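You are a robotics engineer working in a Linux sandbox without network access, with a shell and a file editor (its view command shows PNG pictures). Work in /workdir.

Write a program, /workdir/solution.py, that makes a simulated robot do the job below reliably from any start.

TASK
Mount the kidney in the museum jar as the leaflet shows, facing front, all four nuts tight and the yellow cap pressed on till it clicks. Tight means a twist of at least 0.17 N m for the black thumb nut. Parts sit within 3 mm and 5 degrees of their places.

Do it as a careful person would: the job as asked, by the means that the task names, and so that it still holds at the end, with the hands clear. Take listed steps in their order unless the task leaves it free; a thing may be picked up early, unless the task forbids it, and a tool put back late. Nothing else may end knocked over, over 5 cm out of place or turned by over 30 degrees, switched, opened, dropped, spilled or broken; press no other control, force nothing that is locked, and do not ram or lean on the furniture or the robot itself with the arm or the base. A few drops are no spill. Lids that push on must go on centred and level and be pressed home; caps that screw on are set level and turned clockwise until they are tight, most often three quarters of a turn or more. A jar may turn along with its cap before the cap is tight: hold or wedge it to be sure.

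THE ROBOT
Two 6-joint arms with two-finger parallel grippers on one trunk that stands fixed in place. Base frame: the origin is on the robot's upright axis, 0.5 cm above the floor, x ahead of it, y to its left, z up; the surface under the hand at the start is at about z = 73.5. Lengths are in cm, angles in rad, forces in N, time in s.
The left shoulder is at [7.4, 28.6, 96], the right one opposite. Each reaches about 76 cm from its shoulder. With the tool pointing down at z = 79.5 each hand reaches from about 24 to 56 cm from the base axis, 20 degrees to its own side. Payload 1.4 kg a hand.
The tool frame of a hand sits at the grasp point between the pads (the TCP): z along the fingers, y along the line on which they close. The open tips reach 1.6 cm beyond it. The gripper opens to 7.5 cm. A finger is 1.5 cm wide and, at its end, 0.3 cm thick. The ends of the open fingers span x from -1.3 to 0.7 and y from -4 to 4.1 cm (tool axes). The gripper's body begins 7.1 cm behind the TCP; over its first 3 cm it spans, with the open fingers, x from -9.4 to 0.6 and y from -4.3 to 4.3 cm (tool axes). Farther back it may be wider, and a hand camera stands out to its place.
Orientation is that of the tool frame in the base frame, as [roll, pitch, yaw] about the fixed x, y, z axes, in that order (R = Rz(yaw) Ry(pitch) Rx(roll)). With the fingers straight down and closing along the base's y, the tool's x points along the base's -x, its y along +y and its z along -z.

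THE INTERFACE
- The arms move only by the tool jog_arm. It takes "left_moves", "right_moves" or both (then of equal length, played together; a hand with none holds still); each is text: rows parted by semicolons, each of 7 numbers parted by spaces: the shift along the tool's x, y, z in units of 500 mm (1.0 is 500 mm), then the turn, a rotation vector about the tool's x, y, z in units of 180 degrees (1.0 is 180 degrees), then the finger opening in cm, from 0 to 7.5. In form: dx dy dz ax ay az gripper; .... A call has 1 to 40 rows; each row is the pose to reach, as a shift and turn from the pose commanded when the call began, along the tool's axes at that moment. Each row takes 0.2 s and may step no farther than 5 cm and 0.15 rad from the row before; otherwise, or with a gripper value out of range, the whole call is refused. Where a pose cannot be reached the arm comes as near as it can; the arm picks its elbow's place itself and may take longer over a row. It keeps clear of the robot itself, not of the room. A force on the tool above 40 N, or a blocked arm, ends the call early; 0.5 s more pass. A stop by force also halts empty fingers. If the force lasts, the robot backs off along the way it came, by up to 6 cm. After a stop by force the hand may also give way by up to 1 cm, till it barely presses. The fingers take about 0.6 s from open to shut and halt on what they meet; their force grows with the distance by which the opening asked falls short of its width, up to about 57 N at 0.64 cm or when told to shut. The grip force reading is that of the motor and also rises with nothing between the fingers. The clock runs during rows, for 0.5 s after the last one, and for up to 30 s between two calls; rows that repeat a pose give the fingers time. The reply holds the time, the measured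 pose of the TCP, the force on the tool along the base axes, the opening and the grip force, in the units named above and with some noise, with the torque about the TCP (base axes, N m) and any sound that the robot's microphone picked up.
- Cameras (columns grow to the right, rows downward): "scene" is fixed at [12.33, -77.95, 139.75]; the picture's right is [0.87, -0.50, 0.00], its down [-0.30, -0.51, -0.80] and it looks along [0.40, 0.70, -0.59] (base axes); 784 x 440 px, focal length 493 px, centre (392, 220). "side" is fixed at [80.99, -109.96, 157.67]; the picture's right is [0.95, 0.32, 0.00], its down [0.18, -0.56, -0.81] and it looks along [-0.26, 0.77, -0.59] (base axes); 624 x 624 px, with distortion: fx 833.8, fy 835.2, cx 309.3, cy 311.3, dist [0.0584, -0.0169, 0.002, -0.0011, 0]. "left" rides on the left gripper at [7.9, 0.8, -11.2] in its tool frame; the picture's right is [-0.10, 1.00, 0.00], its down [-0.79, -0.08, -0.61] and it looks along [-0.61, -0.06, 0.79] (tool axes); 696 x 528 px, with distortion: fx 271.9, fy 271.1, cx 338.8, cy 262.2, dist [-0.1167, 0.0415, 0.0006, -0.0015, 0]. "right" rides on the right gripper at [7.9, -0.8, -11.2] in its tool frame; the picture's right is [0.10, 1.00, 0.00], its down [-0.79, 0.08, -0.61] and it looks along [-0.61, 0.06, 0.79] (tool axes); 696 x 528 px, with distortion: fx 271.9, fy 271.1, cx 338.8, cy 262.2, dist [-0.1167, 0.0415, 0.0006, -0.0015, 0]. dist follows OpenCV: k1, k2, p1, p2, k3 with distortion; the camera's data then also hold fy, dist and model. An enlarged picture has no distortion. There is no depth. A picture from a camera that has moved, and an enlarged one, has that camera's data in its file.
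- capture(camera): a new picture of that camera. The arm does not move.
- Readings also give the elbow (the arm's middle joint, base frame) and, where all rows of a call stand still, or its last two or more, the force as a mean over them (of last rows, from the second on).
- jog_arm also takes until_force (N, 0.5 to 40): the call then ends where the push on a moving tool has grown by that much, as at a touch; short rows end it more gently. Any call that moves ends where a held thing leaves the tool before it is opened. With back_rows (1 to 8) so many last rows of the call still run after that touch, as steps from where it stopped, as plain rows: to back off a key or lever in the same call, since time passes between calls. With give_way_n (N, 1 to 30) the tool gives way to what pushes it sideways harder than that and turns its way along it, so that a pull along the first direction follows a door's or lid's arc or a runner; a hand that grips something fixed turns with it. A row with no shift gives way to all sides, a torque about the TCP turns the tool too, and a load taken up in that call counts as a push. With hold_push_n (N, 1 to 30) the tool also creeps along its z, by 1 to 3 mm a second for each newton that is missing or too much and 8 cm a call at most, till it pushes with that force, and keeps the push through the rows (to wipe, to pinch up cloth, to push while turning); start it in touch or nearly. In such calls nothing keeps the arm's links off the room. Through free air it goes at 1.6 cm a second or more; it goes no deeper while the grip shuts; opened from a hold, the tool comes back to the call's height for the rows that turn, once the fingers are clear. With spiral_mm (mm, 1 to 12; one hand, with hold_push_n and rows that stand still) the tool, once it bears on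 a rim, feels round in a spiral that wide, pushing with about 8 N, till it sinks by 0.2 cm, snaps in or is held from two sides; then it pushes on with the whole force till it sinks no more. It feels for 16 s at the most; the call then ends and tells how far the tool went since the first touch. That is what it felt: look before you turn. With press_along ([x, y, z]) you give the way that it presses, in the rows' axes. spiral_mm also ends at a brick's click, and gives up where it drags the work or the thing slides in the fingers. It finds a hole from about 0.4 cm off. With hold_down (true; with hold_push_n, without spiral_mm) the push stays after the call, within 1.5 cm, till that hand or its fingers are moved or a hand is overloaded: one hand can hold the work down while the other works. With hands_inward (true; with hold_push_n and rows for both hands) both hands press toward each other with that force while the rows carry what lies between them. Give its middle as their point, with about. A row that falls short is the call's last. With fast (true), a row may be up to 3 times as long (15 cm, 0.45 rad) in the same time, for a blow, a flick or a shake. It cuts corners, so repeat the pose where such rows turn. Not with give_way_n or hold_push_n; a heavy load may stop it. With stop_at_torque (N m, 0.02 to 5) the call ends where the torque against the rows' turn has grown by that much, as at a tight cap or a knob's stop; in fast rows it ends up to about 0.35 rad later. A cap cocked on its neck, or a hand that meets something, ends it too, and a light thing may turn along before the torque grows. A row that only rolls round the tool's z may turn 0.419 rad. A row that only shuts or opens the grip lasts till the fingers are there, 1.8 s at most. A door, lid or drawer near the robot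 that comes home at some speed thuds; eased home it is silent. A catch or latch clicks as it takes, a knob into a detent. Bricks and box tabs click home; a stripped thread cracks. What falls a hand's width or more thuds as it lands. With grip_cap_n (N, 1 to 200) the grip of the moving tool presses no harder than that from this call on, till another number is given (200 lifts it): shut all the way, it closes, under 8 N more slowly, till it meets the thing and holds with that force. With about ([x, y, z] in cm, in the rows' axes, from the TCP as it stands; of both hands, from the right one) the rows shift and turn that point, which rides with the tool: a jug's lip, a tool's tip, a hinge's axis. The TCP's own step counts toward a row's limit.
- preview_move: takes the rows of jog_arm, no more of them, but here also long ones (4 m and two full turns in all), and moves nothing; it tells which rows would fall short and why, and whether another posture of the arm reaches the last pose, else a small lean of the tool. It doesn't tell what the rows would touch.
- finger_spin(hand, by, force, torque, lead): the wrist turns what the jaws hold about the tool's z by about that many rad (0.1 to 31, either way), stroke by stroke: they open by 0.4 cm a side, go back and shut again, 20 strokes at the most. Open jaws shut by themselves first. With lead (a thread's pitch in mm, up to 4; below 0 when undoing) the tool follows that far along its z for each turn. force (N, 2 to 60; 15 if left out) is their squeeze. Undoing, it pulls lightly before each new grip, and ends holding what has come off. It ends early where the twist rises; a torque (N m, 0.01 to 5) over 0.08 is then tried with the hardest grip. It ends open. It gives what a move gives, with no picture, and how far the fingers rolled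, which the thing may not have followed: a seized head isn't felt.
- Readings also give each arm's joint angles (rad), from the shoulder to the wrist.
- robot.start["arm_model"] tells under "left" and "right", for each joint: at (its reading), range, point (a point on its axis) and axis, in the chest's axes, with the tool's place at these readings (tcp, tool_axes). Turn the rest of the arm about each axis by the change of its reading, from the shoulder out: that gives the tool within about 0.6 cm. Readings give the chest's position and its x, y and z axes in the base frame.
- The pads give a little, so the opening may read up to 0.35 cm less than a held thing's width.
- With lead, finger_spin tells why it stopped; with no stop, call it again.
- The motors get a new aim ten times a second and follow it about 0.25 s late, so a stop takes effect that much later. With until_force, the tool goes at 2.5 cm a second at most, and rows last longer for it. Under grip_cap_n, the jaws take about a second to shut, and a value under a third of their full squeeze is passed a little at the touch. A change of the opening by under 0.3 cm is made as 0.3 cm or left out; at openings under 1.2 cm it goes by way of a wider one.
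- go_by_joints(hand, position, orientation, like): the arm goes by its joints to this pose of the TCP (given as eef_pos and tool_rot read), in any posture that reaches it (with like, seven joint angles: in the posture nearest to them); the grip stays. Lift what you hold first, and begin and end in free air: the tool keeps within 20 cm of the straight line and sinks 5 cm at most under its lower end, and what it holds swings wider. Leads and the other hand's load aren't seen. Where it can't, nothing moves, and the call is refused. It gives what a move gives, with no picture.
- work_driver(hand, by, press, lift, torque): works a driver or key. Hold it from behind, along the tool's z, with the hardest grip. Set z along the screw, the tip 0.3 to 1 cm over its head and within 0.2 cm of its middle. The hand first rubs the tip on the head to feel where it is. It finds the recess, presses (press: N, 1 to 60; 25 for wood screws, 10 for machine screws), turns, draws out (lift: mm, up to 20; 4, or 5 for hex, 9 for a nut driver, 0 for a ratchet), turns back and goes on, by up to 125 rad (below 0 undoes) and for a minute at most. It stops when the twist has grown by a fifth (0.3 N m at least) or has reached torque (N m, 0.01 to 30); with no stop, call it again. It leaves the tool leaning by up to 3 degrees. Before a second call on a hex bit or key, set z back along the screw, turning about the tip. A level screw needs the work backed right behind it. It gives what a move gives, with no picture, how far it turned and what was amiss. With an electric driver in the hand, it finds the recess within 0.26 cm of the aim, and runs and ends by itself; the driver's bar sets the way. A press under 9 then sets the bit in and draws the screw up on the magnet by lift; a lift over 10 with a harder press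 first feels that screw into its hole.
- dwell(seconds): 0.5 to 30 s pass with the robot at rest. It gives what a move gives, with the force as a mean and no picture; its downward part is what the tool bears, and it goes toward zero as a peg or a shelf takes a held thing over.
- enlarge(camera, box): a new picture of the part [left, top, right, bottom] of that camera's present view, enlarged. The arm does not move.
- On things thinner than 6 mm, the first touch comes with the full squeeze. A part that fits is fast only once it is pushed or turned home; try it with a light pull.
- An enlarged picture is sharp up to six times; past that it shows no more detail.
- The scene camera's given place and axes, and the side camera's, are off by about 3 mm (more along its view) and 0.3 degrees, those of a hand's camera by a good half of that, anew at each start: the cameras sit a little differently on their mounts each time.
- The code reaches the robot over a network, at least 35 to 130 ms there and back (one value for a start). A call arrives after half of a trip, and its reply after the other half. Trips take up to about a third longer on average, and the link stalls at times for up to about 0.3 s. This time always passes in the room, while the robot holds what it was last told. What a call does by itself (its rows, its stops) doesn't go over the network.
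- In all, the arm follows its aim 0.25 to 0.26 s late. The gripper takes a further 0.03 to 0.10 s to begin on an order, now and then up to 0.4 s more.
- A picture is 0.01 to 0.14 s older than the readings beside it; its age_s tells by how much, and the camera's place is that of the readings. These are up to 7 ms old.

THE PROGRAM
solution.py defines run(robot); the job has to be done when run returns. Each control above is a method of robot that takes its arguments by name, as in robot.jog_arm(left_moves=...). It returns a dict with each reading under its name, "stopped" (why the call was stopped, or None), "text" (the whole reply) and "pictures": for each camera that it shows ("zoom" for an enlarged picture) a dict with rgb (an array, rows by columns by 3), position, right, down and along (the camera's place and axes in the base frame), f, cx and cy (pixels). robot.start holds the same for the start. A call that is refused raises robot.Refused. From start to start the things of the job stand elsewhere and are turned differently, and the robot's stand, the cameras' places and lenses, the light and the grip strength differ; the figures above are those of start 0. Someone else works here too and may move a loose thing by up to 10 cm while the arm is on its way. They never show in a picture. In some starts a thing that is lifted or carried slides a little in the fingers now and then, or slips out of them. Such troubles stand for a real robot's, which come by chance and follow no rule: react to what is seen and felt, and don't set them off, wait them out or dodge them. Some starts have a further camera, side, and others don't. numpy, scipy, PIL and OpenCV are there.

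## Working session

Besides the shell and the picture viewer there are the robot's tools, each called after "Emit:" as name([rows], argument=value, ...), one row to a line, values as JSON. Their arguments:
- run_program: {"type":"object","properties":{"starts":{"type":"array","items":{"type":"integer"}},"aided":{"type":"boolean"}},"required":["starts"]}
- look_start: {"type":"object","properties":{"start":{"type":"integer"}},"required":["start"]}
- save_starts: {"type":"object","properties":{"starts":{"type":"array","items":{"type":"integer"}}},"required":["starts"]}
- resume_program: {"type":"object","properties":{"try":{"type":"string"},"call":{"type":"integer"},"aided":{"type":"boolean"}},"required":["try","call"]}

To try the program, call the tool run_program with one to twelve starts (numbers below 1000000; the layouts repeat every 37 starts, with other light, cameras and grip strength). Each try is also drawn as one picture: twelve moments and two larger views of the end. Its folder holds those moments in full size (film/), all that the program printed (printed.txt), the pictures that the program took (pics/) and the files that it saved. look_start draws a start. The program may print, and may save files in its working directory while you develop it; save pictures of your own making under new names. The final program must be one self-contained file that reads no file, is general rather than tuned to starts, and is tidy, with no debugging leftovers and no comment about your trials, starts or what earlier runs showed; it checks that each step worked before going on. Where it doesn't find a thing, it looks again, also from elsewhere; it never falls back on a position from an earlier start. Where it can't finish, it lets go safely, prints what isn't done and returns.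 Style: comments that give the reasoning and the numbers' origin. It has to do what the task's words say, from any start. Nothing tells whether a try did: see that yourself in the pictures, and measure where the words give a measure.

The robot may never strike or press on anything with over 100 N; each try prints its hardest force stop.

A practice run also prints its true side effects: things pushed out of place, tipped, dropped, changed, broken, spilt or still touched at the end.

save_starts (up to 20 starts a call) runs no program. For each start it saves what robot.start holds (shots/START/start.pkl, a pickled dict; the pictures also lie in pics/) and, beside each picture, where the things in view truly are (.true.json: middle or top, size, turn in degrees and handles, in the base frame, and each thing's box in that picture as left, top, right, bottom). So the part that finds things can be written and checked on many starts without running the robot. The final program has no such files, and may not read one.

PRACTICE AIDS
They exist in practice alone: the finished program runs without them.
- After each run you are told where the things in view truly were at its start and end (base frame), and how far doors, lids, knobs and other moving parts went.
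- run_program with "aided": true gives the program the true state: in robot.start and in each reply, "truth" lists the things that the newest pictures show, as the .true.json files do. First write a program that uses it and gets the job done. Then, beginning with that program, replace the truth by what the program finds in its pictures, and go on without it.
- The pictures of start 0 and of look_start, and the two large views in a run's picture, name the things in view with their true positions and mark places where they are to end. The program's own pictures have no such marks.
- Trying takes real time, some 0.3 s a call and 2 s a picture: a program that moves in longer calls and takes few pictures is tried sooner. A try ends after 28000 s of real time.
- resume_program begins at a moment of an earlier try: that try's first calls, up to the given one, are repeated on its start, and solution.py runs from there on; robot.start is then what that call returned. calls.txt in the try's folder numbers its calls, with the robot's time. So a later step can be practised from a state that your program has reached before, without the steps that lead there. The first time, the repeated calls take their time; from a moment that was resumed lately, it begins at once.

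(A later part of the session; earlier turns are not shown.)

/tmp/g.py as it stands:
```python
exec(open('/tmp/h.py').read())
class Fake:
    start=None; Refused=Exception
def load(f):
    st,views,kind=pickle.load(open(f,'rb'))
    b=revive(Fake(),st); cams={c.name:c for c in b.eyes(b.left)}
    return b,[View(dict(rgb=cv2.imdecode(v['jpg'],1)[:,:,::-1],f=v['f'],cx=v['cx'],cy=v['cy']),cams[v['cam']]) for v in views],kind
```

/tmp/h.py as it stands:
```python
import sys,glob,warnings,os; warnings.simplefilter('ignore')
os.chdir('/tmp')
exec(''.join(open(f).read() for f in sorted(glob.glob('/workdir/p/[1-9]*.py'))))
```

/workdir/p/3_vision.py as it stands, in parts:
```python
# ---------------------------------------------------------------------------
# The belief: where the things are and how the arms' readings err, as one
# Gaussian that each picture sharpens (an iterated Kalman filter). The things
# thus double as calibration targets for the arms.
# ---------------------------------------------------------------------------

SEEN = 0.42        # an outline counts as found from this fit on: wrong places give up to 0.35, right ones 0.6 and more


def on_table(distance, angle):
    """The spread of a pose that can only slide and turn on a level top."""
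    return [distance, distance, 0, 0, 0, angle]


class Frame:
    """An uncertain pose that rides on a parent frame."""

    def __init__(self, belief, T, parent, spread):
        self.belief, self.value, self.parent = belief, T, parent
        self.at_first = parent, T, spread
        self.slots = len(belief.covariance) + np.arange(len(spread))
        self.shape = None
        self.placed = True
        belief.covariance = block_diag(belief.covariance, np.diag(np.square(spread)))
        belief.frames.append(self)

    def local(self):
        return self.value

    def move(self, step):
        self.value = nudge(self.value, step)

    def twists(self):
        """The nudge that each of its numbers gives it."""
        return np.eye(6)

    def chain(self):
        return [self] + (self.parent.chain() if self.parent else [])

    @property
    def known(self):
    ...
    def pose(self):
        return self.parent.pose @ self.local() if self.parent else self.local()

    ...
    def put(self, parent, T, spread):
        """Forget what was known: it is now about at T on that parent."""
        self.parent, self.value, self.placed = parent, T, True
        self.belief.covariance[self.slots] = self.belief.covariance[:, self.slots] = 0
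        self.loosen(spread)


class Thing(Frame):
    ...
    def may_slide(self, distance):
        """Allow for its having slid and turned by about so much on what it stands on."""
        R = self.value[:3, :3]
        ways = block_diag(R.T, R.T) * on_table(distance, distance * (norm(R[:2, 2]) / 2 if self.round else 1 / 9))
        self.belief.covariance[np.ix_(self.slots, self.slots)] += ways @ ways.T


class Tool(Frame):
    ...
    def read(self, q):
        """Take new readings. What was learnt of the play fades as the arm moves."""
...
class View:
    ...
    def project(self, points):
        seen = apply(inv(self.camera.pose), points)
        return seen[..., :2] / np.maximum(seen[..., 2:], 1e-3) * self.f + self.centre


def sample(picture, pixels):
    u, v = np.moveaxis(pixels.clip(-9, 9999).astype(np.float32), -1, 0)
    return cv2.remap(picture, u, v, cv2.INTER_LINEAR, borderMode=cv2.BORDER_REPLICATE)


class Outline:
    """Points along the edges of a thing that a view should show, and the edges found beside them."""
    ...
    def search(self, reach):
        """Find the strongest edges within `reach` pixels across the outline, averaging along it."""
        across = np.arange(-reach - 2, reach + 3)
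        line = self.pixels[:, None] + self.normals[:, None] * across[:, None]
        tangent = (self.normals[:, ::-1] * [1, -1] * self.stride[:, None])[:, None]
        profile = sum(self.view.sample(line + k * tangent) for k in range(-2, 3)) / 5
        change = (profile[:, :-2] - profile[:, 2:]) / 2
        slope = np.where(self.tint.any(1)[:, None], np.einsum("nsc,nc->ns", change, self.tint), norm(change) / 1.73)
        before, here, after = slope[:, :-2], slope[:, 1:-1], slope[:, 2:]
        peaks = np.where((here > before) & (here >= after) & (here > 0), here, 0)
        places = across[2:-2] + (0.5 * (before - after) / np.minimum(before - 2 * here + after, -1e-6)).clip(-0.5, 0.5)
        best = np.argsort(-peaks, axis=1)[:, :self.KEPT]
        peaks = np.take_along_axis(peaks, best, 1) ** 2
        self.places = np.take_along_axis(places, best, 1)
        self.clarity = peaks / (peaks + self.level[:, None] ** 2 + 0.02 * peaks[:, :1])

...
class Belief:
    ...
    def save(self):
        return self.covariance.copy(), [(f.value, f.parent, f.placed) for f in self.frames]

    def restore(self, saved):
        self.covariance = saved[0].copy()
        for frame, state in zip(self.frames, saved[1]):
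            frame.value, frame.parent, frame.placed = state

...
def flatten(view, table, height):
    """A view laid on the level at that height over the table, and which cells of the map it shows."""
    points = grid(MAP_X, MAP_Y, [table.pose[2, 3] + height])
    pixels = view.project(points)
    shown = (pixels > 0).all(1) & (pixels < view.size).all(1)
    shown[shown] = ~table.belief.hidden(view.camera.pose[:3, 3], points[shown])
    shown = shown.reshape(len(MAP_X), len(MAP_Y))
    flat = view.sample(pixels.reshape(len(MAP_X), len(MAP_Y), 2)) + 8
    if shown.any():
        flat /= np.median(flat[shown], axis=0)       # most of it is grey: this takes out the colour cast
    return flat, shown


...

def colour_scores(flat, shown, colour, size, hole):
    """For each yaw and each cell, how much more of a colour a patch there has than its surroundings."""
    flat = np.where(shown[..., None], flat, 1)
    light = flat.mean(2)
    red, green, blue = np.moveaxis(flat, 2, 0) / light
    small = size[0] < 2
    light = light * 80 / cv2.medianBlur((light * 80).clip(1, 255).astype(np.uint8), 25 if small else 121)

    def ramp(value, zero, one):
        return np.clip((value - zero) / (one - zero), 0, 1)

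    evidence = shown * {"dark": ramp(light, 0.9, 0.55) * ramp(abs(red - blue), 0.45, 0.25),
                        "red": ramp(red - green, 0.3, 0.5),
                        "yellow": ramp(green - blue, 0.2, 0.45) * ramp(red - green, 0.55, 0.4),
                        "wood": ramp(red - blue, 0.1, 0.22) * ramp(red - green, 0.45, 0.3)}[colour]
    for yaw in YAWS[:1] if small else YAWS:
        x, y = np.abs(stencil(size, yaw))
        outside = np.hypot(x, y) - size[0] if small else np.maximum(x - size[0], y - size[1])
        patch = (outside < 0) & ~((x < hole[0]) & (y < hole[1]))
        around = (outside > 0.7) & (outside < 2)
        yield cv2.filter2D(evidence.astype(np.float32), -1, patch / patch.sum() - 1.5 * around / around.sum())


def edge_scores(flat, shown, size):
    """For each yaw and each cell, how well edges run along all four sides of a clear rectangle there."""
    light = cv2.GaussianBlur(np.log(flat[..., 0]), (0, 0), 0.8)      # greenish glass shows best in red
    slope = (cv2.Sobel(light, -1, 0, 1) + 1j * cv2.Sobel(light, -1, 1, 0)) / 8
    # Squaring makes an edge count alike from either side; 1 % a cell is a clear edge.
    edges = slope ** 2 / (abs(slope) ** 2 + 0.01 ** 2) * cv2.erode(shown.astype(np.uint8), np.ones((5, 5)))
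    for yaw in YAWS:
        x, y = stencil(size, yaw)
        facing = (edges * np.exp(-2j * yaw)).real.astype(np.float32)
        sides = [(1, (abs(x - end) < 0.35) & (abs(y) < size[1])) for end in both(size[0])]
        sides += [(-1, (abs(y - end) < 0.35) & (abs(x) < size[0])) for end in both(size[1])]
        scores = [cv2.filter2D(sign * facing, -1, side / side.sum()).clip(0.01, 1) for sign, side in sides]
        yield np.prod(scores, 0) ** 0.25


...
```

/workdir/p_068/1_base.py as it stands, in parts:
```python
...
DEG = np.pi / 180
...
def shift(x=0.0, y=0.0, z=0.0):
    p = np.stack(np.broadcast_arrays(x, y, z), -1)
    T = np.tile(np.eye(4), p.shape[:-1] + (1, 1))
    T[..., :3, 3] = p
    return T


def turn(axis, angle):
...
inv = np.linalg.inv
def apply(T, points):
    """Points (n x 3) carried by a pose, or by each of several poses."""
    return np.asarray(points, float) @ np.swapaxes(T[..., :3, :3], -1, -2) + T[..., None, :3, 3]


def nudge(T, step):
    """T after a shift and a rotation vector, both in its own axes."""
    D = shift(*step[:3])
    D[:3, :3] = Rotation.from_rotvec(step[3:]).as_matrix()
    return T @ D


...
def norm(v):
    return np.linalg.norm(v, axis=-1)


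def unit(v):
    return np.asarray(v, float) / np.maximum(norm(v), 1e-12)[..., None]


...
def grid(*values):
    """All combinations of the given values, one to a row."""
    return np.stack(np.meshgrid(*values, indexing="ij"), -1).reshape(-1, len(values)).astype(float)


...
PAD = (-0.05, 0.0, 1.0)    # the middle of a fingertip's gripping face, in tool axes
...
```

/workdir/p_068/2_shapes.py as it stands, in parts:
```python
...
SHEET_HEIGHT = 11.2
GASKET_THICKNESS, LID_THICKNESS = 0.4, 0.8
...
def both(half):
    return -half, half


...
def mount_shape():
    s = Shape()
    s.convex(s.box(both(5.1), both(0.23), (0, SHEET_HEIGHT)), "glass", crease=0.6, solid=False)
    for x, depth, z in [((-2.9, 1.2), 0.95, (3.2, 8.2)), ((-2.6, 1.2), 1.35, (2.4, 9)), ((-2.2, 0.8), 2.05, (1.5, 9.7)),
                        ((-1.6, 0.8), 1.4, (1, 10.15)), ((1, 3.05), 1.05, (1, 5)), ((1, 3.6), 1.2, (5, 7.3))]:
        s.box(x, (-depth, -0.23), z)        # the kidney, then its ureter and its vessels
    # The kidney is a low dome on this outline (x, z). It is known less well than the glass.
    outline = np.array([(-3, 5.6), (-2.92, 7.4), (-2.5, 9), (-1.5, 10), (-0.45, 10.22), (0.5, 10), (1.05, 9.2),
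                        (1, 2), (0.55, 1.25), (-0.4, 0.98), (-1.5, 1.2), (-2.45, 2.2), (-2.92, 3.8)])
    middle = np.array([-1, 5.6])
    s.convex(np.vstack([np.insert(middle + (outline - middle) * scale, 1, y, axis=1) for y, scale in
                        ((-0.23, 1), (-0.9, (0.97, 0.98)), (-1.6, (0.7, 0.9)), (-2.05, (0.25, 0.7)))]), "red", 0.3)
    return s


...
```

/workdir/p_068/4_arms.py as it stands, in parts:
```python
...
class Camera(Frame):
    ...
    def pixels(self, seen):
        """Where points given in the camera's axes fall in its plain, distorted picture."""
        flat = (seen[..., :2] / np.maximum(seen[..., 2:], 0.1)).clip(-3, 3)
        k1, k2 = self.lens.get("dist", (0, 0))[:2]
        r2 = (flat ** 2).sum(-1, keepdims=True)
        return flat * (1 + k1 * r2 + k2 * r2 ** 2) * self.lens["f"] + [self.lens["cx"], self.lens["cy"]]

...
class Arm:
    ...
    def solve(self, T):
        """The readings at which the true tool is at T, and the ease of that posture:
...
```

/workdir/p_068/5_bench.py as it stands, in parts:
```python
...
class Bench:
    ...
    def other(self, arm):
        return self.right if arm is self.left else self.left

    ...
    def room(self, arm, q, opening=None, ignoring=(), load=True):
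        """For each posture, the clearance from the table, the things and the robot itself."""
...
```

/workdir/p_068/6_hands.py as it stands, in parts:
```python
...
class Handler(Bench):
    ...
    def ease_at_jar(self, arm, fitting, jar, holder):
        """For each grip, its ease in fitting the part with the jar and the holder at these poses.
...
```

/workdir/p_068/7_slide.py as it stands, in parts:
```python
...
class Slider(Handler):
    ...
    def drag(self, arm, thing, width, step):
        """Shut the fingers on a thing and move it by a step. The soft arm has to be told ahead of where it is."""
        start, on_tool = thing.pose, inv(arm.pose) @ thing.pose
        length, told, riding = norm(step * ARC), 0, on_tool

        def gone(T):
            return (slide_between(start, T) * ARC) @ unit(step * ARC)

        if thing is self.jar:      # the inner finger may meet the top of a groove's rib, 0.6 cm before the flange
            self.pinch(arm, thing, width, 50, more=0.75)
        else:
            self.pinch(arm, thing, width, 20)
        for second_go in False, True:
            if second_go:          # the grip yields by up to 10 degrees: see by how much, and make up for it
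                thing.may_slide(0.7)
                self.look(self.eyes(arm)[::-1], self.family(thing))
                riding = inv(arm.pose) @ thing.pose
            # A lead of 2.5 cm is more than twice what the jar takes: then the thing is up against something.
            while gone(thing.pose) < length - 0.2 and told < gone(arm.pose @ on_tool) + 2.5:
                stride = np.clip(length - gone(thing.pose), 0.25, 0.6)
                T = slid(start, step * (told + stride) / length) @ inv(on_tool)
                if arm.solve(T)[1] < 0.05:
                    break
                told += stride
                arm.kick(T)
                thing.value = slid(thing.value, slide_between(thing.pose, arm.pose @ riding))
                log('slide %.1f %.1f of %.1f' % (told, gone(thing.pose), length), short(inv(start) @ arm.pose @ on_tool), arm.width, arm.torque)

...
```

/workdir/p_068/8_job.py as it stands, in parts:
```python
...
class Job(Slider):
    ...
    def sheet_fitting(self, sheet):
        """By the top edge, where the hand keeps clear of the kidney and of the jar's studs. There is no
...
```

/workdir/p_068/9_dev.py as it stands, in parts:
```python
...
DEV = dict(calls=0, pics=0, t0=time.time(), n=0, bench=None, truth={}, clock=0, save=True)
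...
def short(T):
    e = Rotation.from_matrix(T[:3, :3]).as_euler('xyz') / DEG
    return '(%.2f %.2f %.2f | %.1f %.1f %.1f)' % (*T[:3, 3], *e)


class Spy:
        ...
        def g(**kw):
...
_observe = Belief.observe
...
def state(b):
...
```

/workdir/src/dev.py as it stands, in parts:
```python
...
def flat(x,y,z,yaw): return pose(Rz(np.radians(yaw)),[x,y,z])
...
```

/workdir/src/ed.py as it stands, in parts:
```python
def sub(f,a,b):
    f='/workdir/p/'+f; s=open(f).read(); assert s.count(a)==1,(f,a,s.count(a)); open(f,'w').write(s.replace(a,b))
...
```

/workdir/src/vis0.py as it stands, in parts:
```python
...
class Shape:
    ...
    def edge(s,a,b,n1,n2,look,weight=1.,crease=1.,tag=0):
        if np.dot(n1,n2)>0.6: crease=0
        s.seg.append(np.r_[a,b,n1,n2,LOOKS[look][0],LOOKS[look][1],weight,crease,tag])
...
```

```bash
cd /workdir && python - <<'E'
import sys; sys.path.insert(0,'src')
from ed import *
sub('3_vision.py','self.view.sample(line','sample(self.view.smooth, line')
sub('3_vision.py','view.sample(pixels.reshape','sample(view.smooth, pixels.reshape')
sub('1_base.py','''    D = shift(*step[:3])
    D[:3, :3] = Rotation.from_rotvec(step[3:]).as_matrix()''','''    D = shift(*step.T[:3])
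    D[..., :3, :3] = Rotation.from_rotvec(step[..., 3:]).as_matrix()''')
sub('3_vision.py','''def edge_scores(flat, shown, size):
    """For each yaw and each cell, how well edges run along all four sides of a clear rectangle there."""
    light = cv2.GaussianBlur(np.log(flat[..., 0]), (0, 0), 0.8)      # greenish glass shows best in red
    slope = (cv2.Sobel(light, -1, 0, 1) + 1j * cv2.Sobel(light, -1, 1, 0)) / 8
    # Squaring makes an edge count alike from either side; 1 % a cell is a clear edge.
    edges = slope ** 2 / (abs(slope) ** 2 + 0.01 ** 2) * cv2.erode(shown.astype(np.uint8), np.ones((5, 5)))
''','''def edges_of(picture):
    """The slope of the light, down + i right, squared so that an edge counts alike from either side.
    From 1 % a pixel on it is a clear edge, and the size goes toward 1."""
    light = cv2.GaussianBlur(np.log(picture[..., 0]), (0, 0), 0.8)      # greenish glass shows best in red
    slope = (cv2.Sobel(light, -1, 0, 1) + 1j * cv2.Sobel(light, -1, 1, 0)) / 8
    return slope ** 2 / (abs(slope) ** 2 + 0.01 ** 2)


def edge_scores(flat, shown, size):
    """For each yaw and each cell, how well edges run along all four sides of a clear rectangle there."""
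    edges = edges_of(flat) * cv2.erode(shown.astype(np.uint8), np.ones((5, 5)))
''')
sub('3_vision.py','''
    def ramp(value, zero, one):
        return np.clip((value - zero) / (one - zero), 0, 1)

''','')
sub('3_vision.py','''def colour_scores(''','''def ramp(value, zero, one):
    return np.clip((value - zero) / (one - zero), 0, 1)


def colour_scores(''')
sub('2_shapes.py','''    # The kidney is a low dome on this outline (x, z). It is known less well than the glass.
    outline = np.array([(-3, 5.6), (-2.92, 7.4), (-2.5, 9), (-1.5, 10), (-0.45, 10.22), (0.5, 10), (1.05, 9.2),
                        (1, 2), (0.55, 1.25), (-0.4, 0.98), (-1.5, 1.2), (-2.45, 2.2), (-2.92, 3.8)])
''','''    # The kidney is a low dome on this outline (x, z). It is known less well than the glass.
    outline = np.array([(-3, 5.6), (-2.92, 7.4), (-2.5, 9), (-1.5, 10), (-0.45, 10.22), (0.5, 10), (1.05, 9.2),
                        (1, 2), (0.55, 1.25), (-0.4, 0.98), (-1.5, 1.2), (-2.45, 2.2), (-2.92, 3.8)])
''')
open('p/3_vision.py','a').write('''# ---------------------------------------------------------------------------
# First guesses for a sheet that has fallen, and may stand, lean or lie anyhow.
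# ---------------------------------------------------------------------------

SHEET_CORNERS = grid(both(5.1), [0], (0, SHEET_HEIGHT))[[0, 1, 3, 2]]
SHEET_RIM = np.linspace(SHEET_CORNERS, np.roll(SHEET_CORNERS, 1, 0), 9, axis=1)[:, 1:-1].reshape(-1, 3)

# For each sheet: points that show its colour, and points just beside those.
MARKS = {"blue plate": (grid(np.linspace(-4.5, 4.5, 5), [0], np.linspace(0.6, 10.6, 5)),
                        SHEET_RIM * 1.14 - [0, 0, 0.8]),
         "kidney mount": (np.vstack([grid((-2.2, -1.1), [-1], np.linspace(3, 8.2, 5)), grid((-1, 0), [-1], (2, 9.2)),
                                     grid((1, 2, 3), [-0.8], [6.8])]),
                          np.vstack([grid([-3.8], [-1], (3, 5.6, 8.2)), grid((-2, 0, 1.8), [-1], (0.3, 10.9)),
                                     grid((1.8, 2.8), [-1], (2, 4.4, 9.2))]))}


def tint(view, sheet, gasket):
    """How much each pixel has of the plate's blue or the kidney's red, which is but a faint pink through
    its glass. The gasket has the same hue."""
    picture = cv2.GaussianBlur(view.smooth + 8, (0, 0), 1.2)
    picture /= np.median(picture, (0, 1))
    red, green, blue = np.moveaxis(picture, 2, 0) / picture.mean(2)
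    if sheet.name == "blue plate":
        return ramp(blue - red, 0.08, 0.25)
    outline = view.project(apply(gasket.pose, grid(both(8.6), both(5.7), (0, GASKET_THICKNESS)))).clip(-9999, 9999)
    pink = ramp(red - 2 * green + blue, 0.005, 0.04) * ramp(red - blue, 0.03, 0.08)
    return cv2.fillConvexPoly(pink, cv2.convexHull(outline.astype(np.int32)), 0)


def sheet_guesses(views, sheet, places, gasket):
    """Likely poses of a sheet, best first. Its colour, seen in all views, tells at which of some places it is.
    Of many turns there, those that best lay its marks on the colour and its rim on edges are bettered at random."""
    inside, outside = MARKS[sheet.name]
    middle, random = inside.mean(0), sheet.belief.random
    layers = [np.dstack([tint(view, sheet, gasket), edges.real, edges.imag])
              for view, edges in ((view, edges_of(view.smooth + 8)) for view in views)]

    def blurred(cm):
        sizes = [cm * view.f / norm(places.mean(0) - view.camera.pose[:3, 3]) for view in views]
        return [cv2.GaussianBlur(layer, (0, 0), size) * np.float32([1, size / 2, size / 2])
                for layer, size in zip(layers, sizes)]

    def merit(poses, pictures):
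        total = 0
        for view, picture in zip(views, pictures):
            within, beside, rim = (view.project(apply(poses, points - middle)) for points in (inside, outside, SHEET_RIM))
            sides = unit(np.gradient(rim.reshape(len(poses), 4, -1, 2), axis=2)) @ [1, -1j]
            along = ((sample(picture, rim) @ [0, 1, 1j]).reshape(sides.shape) / sides ** 2).real.clip(0, 1)
            total += sample(picture, within)[..., 0].mean(1) - sample(picture, beside)[..., 0].mean(1) + along.mean((1, 2))
        return total

    pictures = blurred(1.2)
    place = places[sum(sample(p, view.project(places[None]))[0, :, 0] for view, p in zip(views, pictures)).argmax()]
    poses = nudge(shift(*place), np.c_[np.zeros((6000, 3)), Rotation.random(6000, random).as_rotvec()])
    poses = poses[np.argsort(-merit(poses, blurred(0.8)))[:200:3]]
    for cm in np.geomspace(0.8, 0.15, 9):
        steps = random.normal(size=(len(poses), 60, 6)) * cm * np.repeat([0.8, 0.2], 3) * np.linspace(0, 1.5, 60)[:, None]
        tries = nudge(np.repeat(poses, 60, 0), steps.reshape(-1, 6))
        merits = merit(tries, blurred(cm)).reshape(-1, 60)
        poses = tries[merits.argmax(1) + 60 * np.arange(len(poses))]
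    order = np.argsort(-merits.max(1))
    poses = poses[order] @ shift(*-middle)
    corners = apply(poses, SHEET_CORNERS)
    again = np.tril(norm(corners[:, None] - corners).max(-1) < 1.2, -1).any(1)
    log('merits', merits.max(1)[order][~again][:6])
    return poses[~again]


''')
E
grep -n "nudge(" p/*.py | cut -c1-150
cat > /tmp/a.py <<'E'
exec(open('/tmp/g.py').read())
log=lambda *a: print(*a,end=' ')
DEV['save']=False
o=[]
for k in map(int,sys.argv[1]):
 for s in range(1,24,2):
  f='/workdir/runs/069_start%d/f%d.pkl'%(s,k)
  if not os.path.exists(f): o.append(o[0]*0); continue
  b,views,(name,last)=load(f); sheet=(b.plate,b.mount)[k]; print(s,k,end=' ')
  if k: b.gasket.may_slide(1.5); _observe(b.belief,views,[b.gasket])
  t0=time.time()
  places=np.r_[last[:2,3],b.table.pose[2,3]]+grid(np.arange(-18,19),np.arange(-18,19),np.arange(0.5,10))
  P=sheet_guesses(views,sheet,places,b.gasket); t1=time.time()
  saved=b.belief.save(); tries=[]
  for T in P[:4]:
    b.belief.restore(saved); sheet.put(b.table,inv(b.table.pose)@T,[.25,.25,.25,.05,.05,.05])
    fits=_observe(b.belief,views,[sheet]); tries.append((b.belief.evidence,sorted(fits.values())[::-1],b.belief.save()))
  ev,fits,st=max(tries,key=lambda t:t[0]); b.belief.restore(st)
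  print('%.1f %.1f'%(t1-t0,time.time()-t1),np.array([t[0] for t in tries]).round(1),np.array(fits),apply(sheet.pose,[(0,-0.9*k,5.6)])[0])
  pickle.dump((state(b),[],None),open('/tmp/lie_%d_%d.pkl'%(s,k),'wb'))
  v=views[0]; im=v.rgb[:,:,::-1].copy()
  for p in Outline(v,sheet).pixels: cv2.circle(im,tuple(int(x) for x in p),1,(0,255,0),-1)
  cv2.circle(im,tuple(v.project(apply(sheet.pose,[(-4.3,0,10.7)]))[0].astype(int)),4,(0,0,255),-1)
  c=v.project(apply(sheet.pose,[(0,0,5.6)]))[0]
  im=cv2.getRectSubPix(im,(320,280),tuple(c.clip(0,500)))[::-1,::-1].copy(); cv2.putText(im,f'{s}.{k}',(4,16),0,0.6,(0,255,255),2); o.append(im)
cv2.imwrite('/workdir/v/m.jpg',np.vstack([np.hstack(o[i:i+6]) for i in range(0,len(o),6)]))
E
python /tmp/a.py 01
```

```text
p/1_base.py:64:def nudge(T, step):
p/3_vision.py:31:        self.value = nudge(self.value, step)
p/3_vision.py:535:    poses = nudge(shift(*place), np.c_[np.zeros((6000, 3)), Rotation.random(6000, random).as_rotvec()])
p/3_vision.py:539:        tries = nudge(np.repeat(poses, 60, 0), steps.reshape(-1, 6))
p/4_arms.py:159:        return np.array([nudge(start, step * (i + 1) / n) for i in range(n)])
p/5_bench.py:109:            poses = [nudge(shift(*aside, up) @ T, scatter * self.belief.random.normal(size=6) * np.repeat([1, 0.08], 3))
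1 0 merits [3.53 3.5  3.5  3.48 3.42 3.42] 1.1 1.6 [12.1 12.  12.1 16.4] [0.97 0.85] [67.28 21.74 76.09]
3 0 merits [2.62 2.52 2.43 2.37 2.37 2.34] 1.1 9.2 [11.2 11.5 10.3 10.2] [0.56 0.38 0.18] [64.36 24.03 83.01]
5 0 merits [3.25 3.23 3.16 3.15 2.76 2.61] 1.1 3.7 [24.4 24.5 18.3 18.3] [0.97 0.94 0.93] [51.51 28.26 79.81]
7 0 merits [4.08 4.07 4.06 4.06 4.05 4.04] 1.1 1.8 [21.1 27.5 27.5 27.3] [0.97 0.96 0.94] [71.95 25.41 75.98]
9 0 merits [1.22 1.19 1.18 1.18 1.17 1.16] 1.1 9.7 [4.5 6.5 4.3 8.5] [0.52 0.32 0.06] [63.01 26.2  79.94]
11 0 merits [4.44 4.43 4.43 4.42 4.2  4.19] 1.2 0.9 [24.4 24.3 24.3 24.4] [0.91 0.86 0.84] [64.09 16.78 75.49]
13 0 merits [2.78 2.57 2.5  2.35 2.26 2.24] 1.1 6.4 [19.5 20.3 23.7 23.7] [0.97 0.73 0.59] [58.94 23.19 82.2 ]
15 0 merits [4.03 4.01 3.89 3.86 3.33 3.32] 1.1 1.0 [25.5 25.4 25.5 25.4] [0.92 0.9  0.86] [75.91 19.85 82.72]
17 0 merits [3.86 3.85 3.85 3.84 3.67 3.58] 1.1 1.0 [24.  23.9 24.  23.9] [0.87 0.85 0.79] [62.78 38.13 74.69]
19 0 merits [4.49 4.49 4.49 4.48 3.76 3.74] 1.1 0.9 [27.5 27.6 27.4 27.6] [0.92 0.92 0.84] [56.16 38.83 79.42]
21 0 merits [3.4  3.39 3.34 3.2  3.17 3.17] 1.1 2.3 [26.5 26.6 26.7 18.9] [0.95 0.89 0.83] [60.53 16.84 80.8 ]
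23 0 merits [3.76 3.75 3.69 3.69 3.58 3.57] 1.1 0.9 [26.8 26.8 27.  27. ] [0.97 0.93 0.91] [75.33 23.47 74.05]
1 1 merits [2.71 2.67 2.5  2.47 2.36 2.11] 0.9 3.9 [22.4 22.6 22.4 21.2] [0.94 0.68 0.65] [47.54 13.08 75.1 ]
3 1 merits [2.22 2.21 2.2  2.18 2.18 2.18] 1.0 8.3 [11.4 11.4 10.5  9.3] [0.45 0.41 0.28] [51.89 18.73 77.34]
5 1 merits [3.61 3.27 2.93 2.91 2.89 2.88] 0.9 2.2 [26.4 26.4 25.5 25.2] [0.72 0.65 0.63] [42.43 20.66 76.21]
7 1 merits [3.89 3.2  2.93 2.69 2.68 2.55] 1.0 7.0 [23.2 17.2 13.2 10. ] [0.74 0.62 0.6 ] [55.33 29.62 79.33]
9 1 merits [3.87 3.23 3.04 2.98 2.97 2.94] 1.0 5.0 [29.  26.7 17.5 18. ] [0.79 0.77 0.7 ] [57.08 22.83 75.71]
11 1 merits [2.25 1.81 1.79 1.74 1.71 1.7 ] 1.0 8.0 [25.8 22.2 25.  14.9] [0.7  0.67 0.59] [45.14 18.12 76.94]
15 1 merits [3.36 3.32 3.11 2.98 2.96 2.95] 1.0 7.9 [21.6 21.5 16.8 17.7] [0.74 0.66 0.59] [68.63 15.97 81.17]
17 1 merits [3.36 3.16 2.92 2.76 2.68 2.6 ] 1.0 4.6 [26.  25.9 24.8 24.5] [0.81 0.63 0.63] [49.79 19.14 75.37]
19 1 merits [2.88 2.7  2.48 2.41 2.31 2.21] 0.9 4.3 [28.1 26.9 28.  20.9] [0.83 0.79 0.7 ] [47.73 18.06 75.35]
21 1 merits [2.95 2.79 2.54 2.46 2.43 2.4 ] 1.0 6.8 [28.1 28.1 24.8 16.6] [0.84 0.73 0.56] [43.26 19.19 75.63]
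23 1 merits [4.18 3.27 3.26 3.26 3.25 3.14] 1.1 8.2 [24.1 11.2 15.1 12.2] [0.77 0.66 0.64] [62.41 11.98 80.72]
```

View /workdir/v/m.jpg

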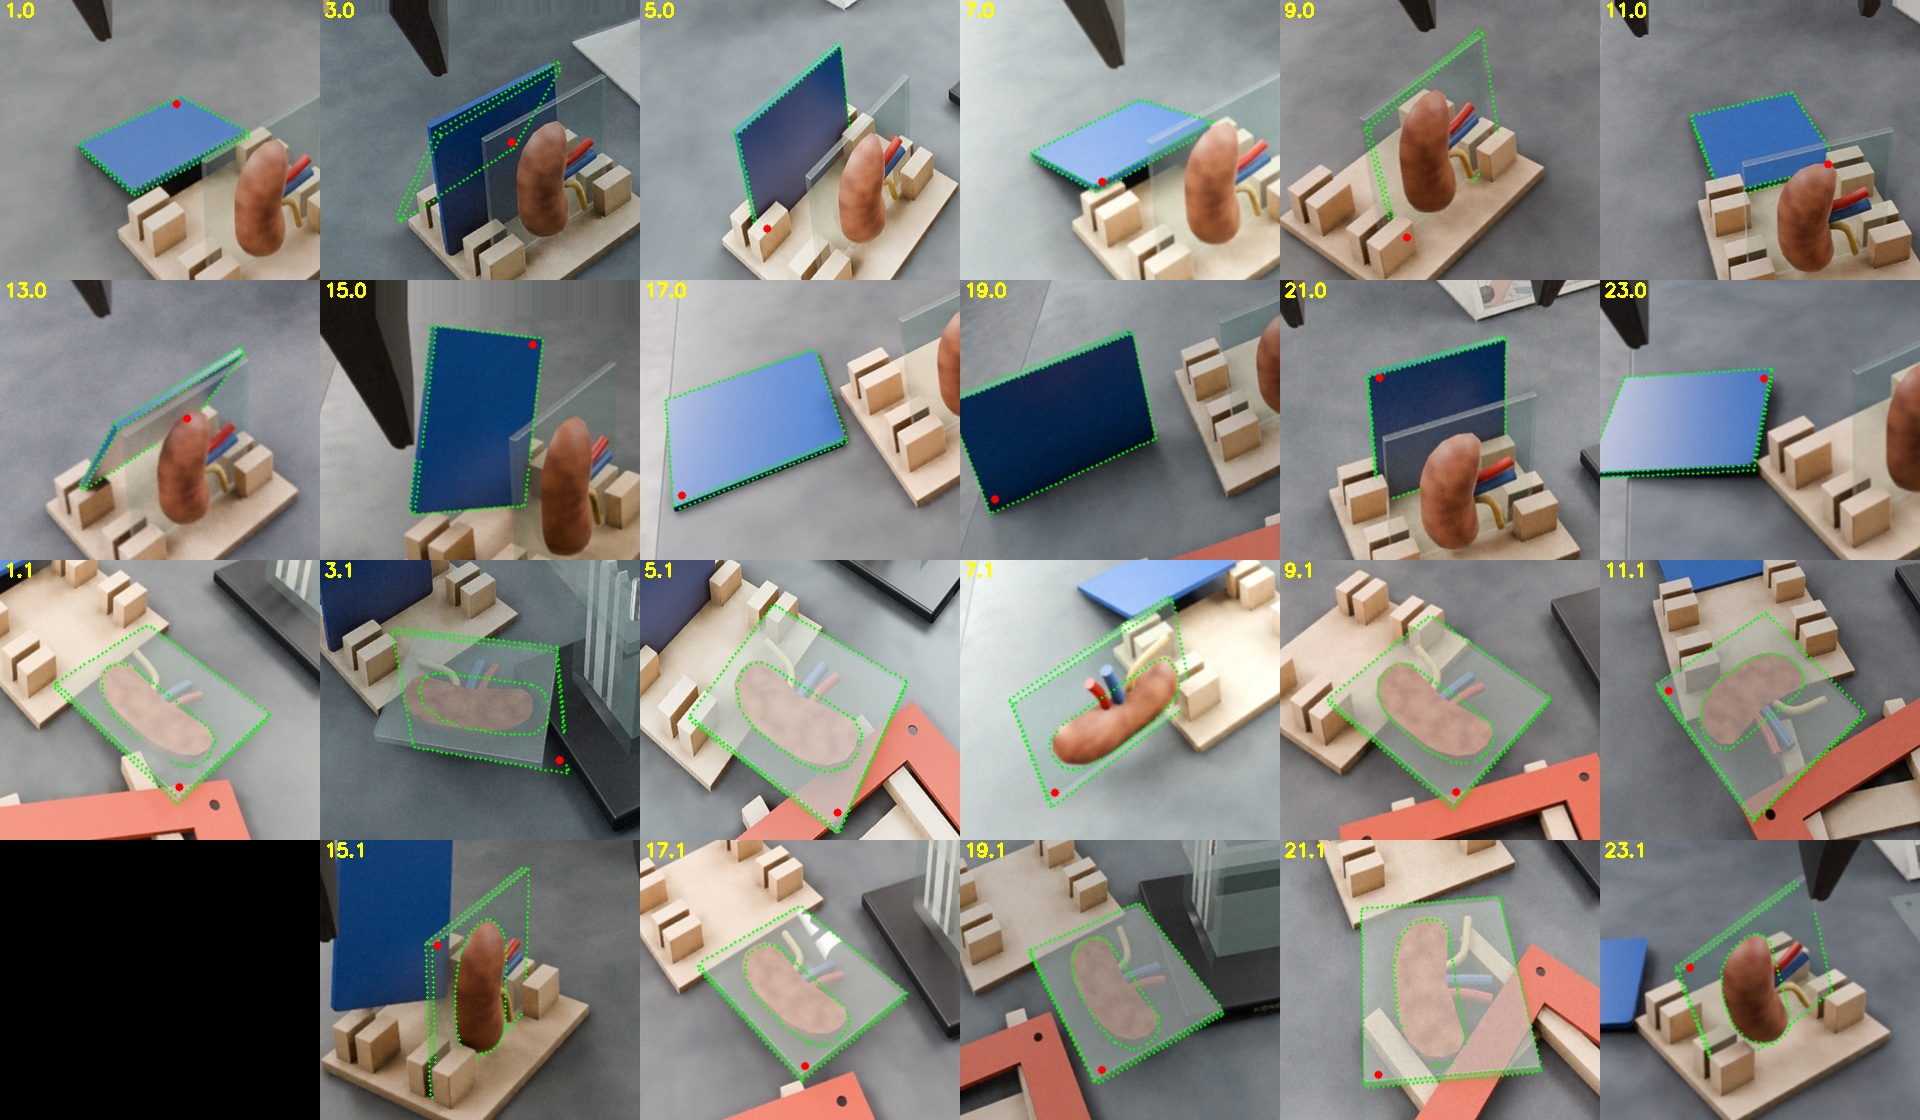

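```bash
cd /workdir && cat > /tmp/b.py <<'E'
exec(open('/tmp/g.py').read())
log=lambda *a: print(*a,end=' ')
for k in 0,1:
 for s in range(1,24,2):
  f='/tmp/lie_%d_%d.pkl'%(s,k)
  if not os.path.exists(f) or s==3 or (s,k)==(9,0): continue
  b,_,_=load(f); sheet=(b.plate,b.mount)[k]
  if k: b.plate.placed=False
  t0=time.time()
  fitting=b.sheet_fitting(sheet); arm=b.left
  a,r=grid(np.arange(-36,37,12)*DEG,np.arange(-30,31,15)*DEG).T
  tilts=shift(*PAD)@turn('x',a)@turn('z',r)@inv(shift(*PAD))
  flips=[np.eye(4)]+[shift(z=5.6)@turn(ax,np.pi)@shift(z=-5.6) for ax in 'xyz']*(k==0)
  res=[]
  for arm in b.arms:
   at_jar=b.ease_at_jar(arm,fitting,b.jar.pose,b.holder.pose)
   for n,flip in enumerate(flips):
    T=sheet.pose@flip
    poses=np.array([(T@shift(z=h)@fitting.grips)[:,None]@tilts@shift(z=-h) for h in (0,1.7)])
    q,e=arm.solve(poses); ok=e.min(0)>0.1
    rm=np.full(e.shape,-1.0)
    if ok.any(): rm[:,ok]=b.room(arm,q[:,ok],1.7,[sheet,b.other(arm)])
    take=np.minimum(e,4*rm).min(0); both_=np.minimum(take,at_jar[:,None])
    m=both_.clip(None,1.5)-1.5*np.hypot(a,r)*(both_>0.3)-5*(both_<=0.3); i,j=np.unravel_index(m.argmax(),m.shape)
    res.append((m.max(),'%s flip %d take %.1f both %.1f best %.1f room %.1f tilt %d %d grip %s'%(arm.side,n,take.max(),both_.max(),both_[i,j],rm[:,i,j].min(),round(a[j]/DEG),round(r[j]/DEG),short(fitting.grips[i])),take.max()))
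  print(s,k,len(fitting.grips),'%.1fs'%(time.time()-t0),'any %.1f'%max(x[2] for x in res),max(res)[1],apply(sheet.value,SHEET_CORNERS)[:,2].round(1))
E
python /tmp/b.py
```

```text
1 0 136 3.8s any -0.6 left flip 2 take -0.6 both -0.6 best -0.6 room -0.1 tilt 24 -30 grip (-5.30 0.00 10.86 | 180.0 81.0 180.0) [3.8 0.5 0.3 3.5]
5 0 136 2.6s any 12.5 left flip 1 take 12.5 both 5.0 best 1.8 room 4.6 tilt 0 0 grip (-4.01 0.00 11.46 | 180.0 42.0 180.0) [11.9  0.7  0.7 11.9]
7 0 136 3.5s any -1.5 left flip 0 take -1.5 both -1.5 best -1.5 room -0.4 tilt 12 15 grip (-2.37 0.00 11.25 | 180.0 57.0 180.0) [0.3 3.9 3.9 0.3]
11 0 136 4.3s any -4.0 right flip 3 take -4.0 both -4.0 best -4.0 room -1.0 tilt -36 -30 grip (-3.76 -0.00 11.59 | 180.0 30.0 -0.0) [0.3 1.2 1.2 0.3]
13 0 136 4.7s any 2.4 left flip 2 take 2.4 both 2.4 best 1.7 room 0.4 tilt 0 -15 grip (-5.30 0.00 10.86 | 180.0 81.0 180.0) [13.   3.6  3.6 13.1]
15 0 136 0.3s any 1.5 left flip 3 take 1.5 both 1.5 best 1.5 room 4.1 tilt -36 30 grip (-5.30 0.00 10.75 | 180.0 87.0 180.0) [ 0.8 10.6 15.2  5.3]
17 0 136 2.8s any -3.3 left flip 1 take -3.3 both -3.3 best -3.3 room -0.8 tilt 24 0 grip (-5.30 0.00 10.75 | 180.0 87.0 180.0) [0.4 0.4 0.1 0.2]
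19 0 136 2.4s any 10.8 left flip 3 take 10.8 both 2.1 best 1.7 room 0.9 tilt 12 0 grip (2.37 0.00 11.11 | 180.0 66.0 180.0) [ 0.   0.  10.2 10.2]
21 0 136 2.4s any 9.9 left flip 0 take 9.9 both 2.6 best 2.1 room 2.7 tilt 0 0 grip (3.35 0.00 11.06 | 180.0 69.0 180.0) [ 0.8 12.  12.   0.8]
23 0 136 1.4s any -1.6 left flip 3 take -1.6 both -1.6 best -1.6 room -0.4 tilt 24 0 grip (-5.30 0.00 10.75 | 180.0 87.0 180.0) [0.2 1.2 1.  0. ]
1 1 178 0.9s any 2.5 left flip 0 take 2.5 both 2.5 best 2.0 room 0.6 tilt 36 0 grip (0.59 0.00 11.16 | 180.0 63.0 180.0) [2.4 2.7 1.3 1. ]
5 1 178 0.8s any 2.3 left flip 0 take 2.3 both -0.6 best -0.6 room -0.1 tilt 36 -30 grip (3.52 0.00 11.38 | 180.0 48.0 180.0) [3.7 3.4 3.4 3.7]
7 1 178 0.9s any 7.6 left flip 0 take 7.6 both -5.8 best -5.8 room -1.0 tilt -36 -30 grip (-5.23 0.00 11.11 | 180.0 66.0 180.0) [ 1.  -0.  10.1 11.1]
9 1 178 1.0s any 2.9 left flip 0 take 2.9 both 1.1 best 1.1 room 0.6 tilt 36 -15 grip (3.32 0.00 10.96 | 180.0 75.0 180.0) [3.8 2.1 2.  3.7]
11 1 178 0.7s any 6.1 right flip 0 take 3.5 both 2.6 best 1.9 room 0.8 tilt -36 15 grip (2.48 -0.00 10.96 | 180.0 75.0 -0.0) [3.3 4.4 2.8 1.7]
15 1 178 0.9s any 11.4 left flip 0 take 11.4 both 3.8 best 1.7 room 4.6 tilt 0 0 grip (-5.25 0.00 11.06 | 180.0 69.0 180.0) [ 0.8 12.  12.   0.8]
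17 1 178 1.3s any 2.6 left flip 0 take 2.6 both 2.6 best 1.4 room 0.4 tilt 24 0 grip (2.41 0.00 11.21 | 180.0 60.0 180.0) [2.4 2.7 1.4 1.1]
19 1 178 1.0s any 4.0 right flip 0 take 4.0 both 2.3 best 1.2 room 0.3 tilt -24 15 grip (2.28 -0.00 11.38 | 180.0 48.0 -0.0) [1.8 2.2 2.2 1.8]
21 1 178 1.2s any 1.1 right flip 0 take 0.7 both 0.7 best 0.6 room 0.1 tilt -36 0 grip (-3.32 -0.00 10.96 | 180.0 75.0 -0.0) [1.9 1.9 2.3 2.3]
23 1 178 1.1s any 12.4 left flip 0 take 12.4 both 1.9 best 1.7 room 1.2 tilt 0 0 grip (-5.27 0.00 11.01 | 180.0 72.0 180.0) [ 0.7 11.4 14.3  3.6]
```

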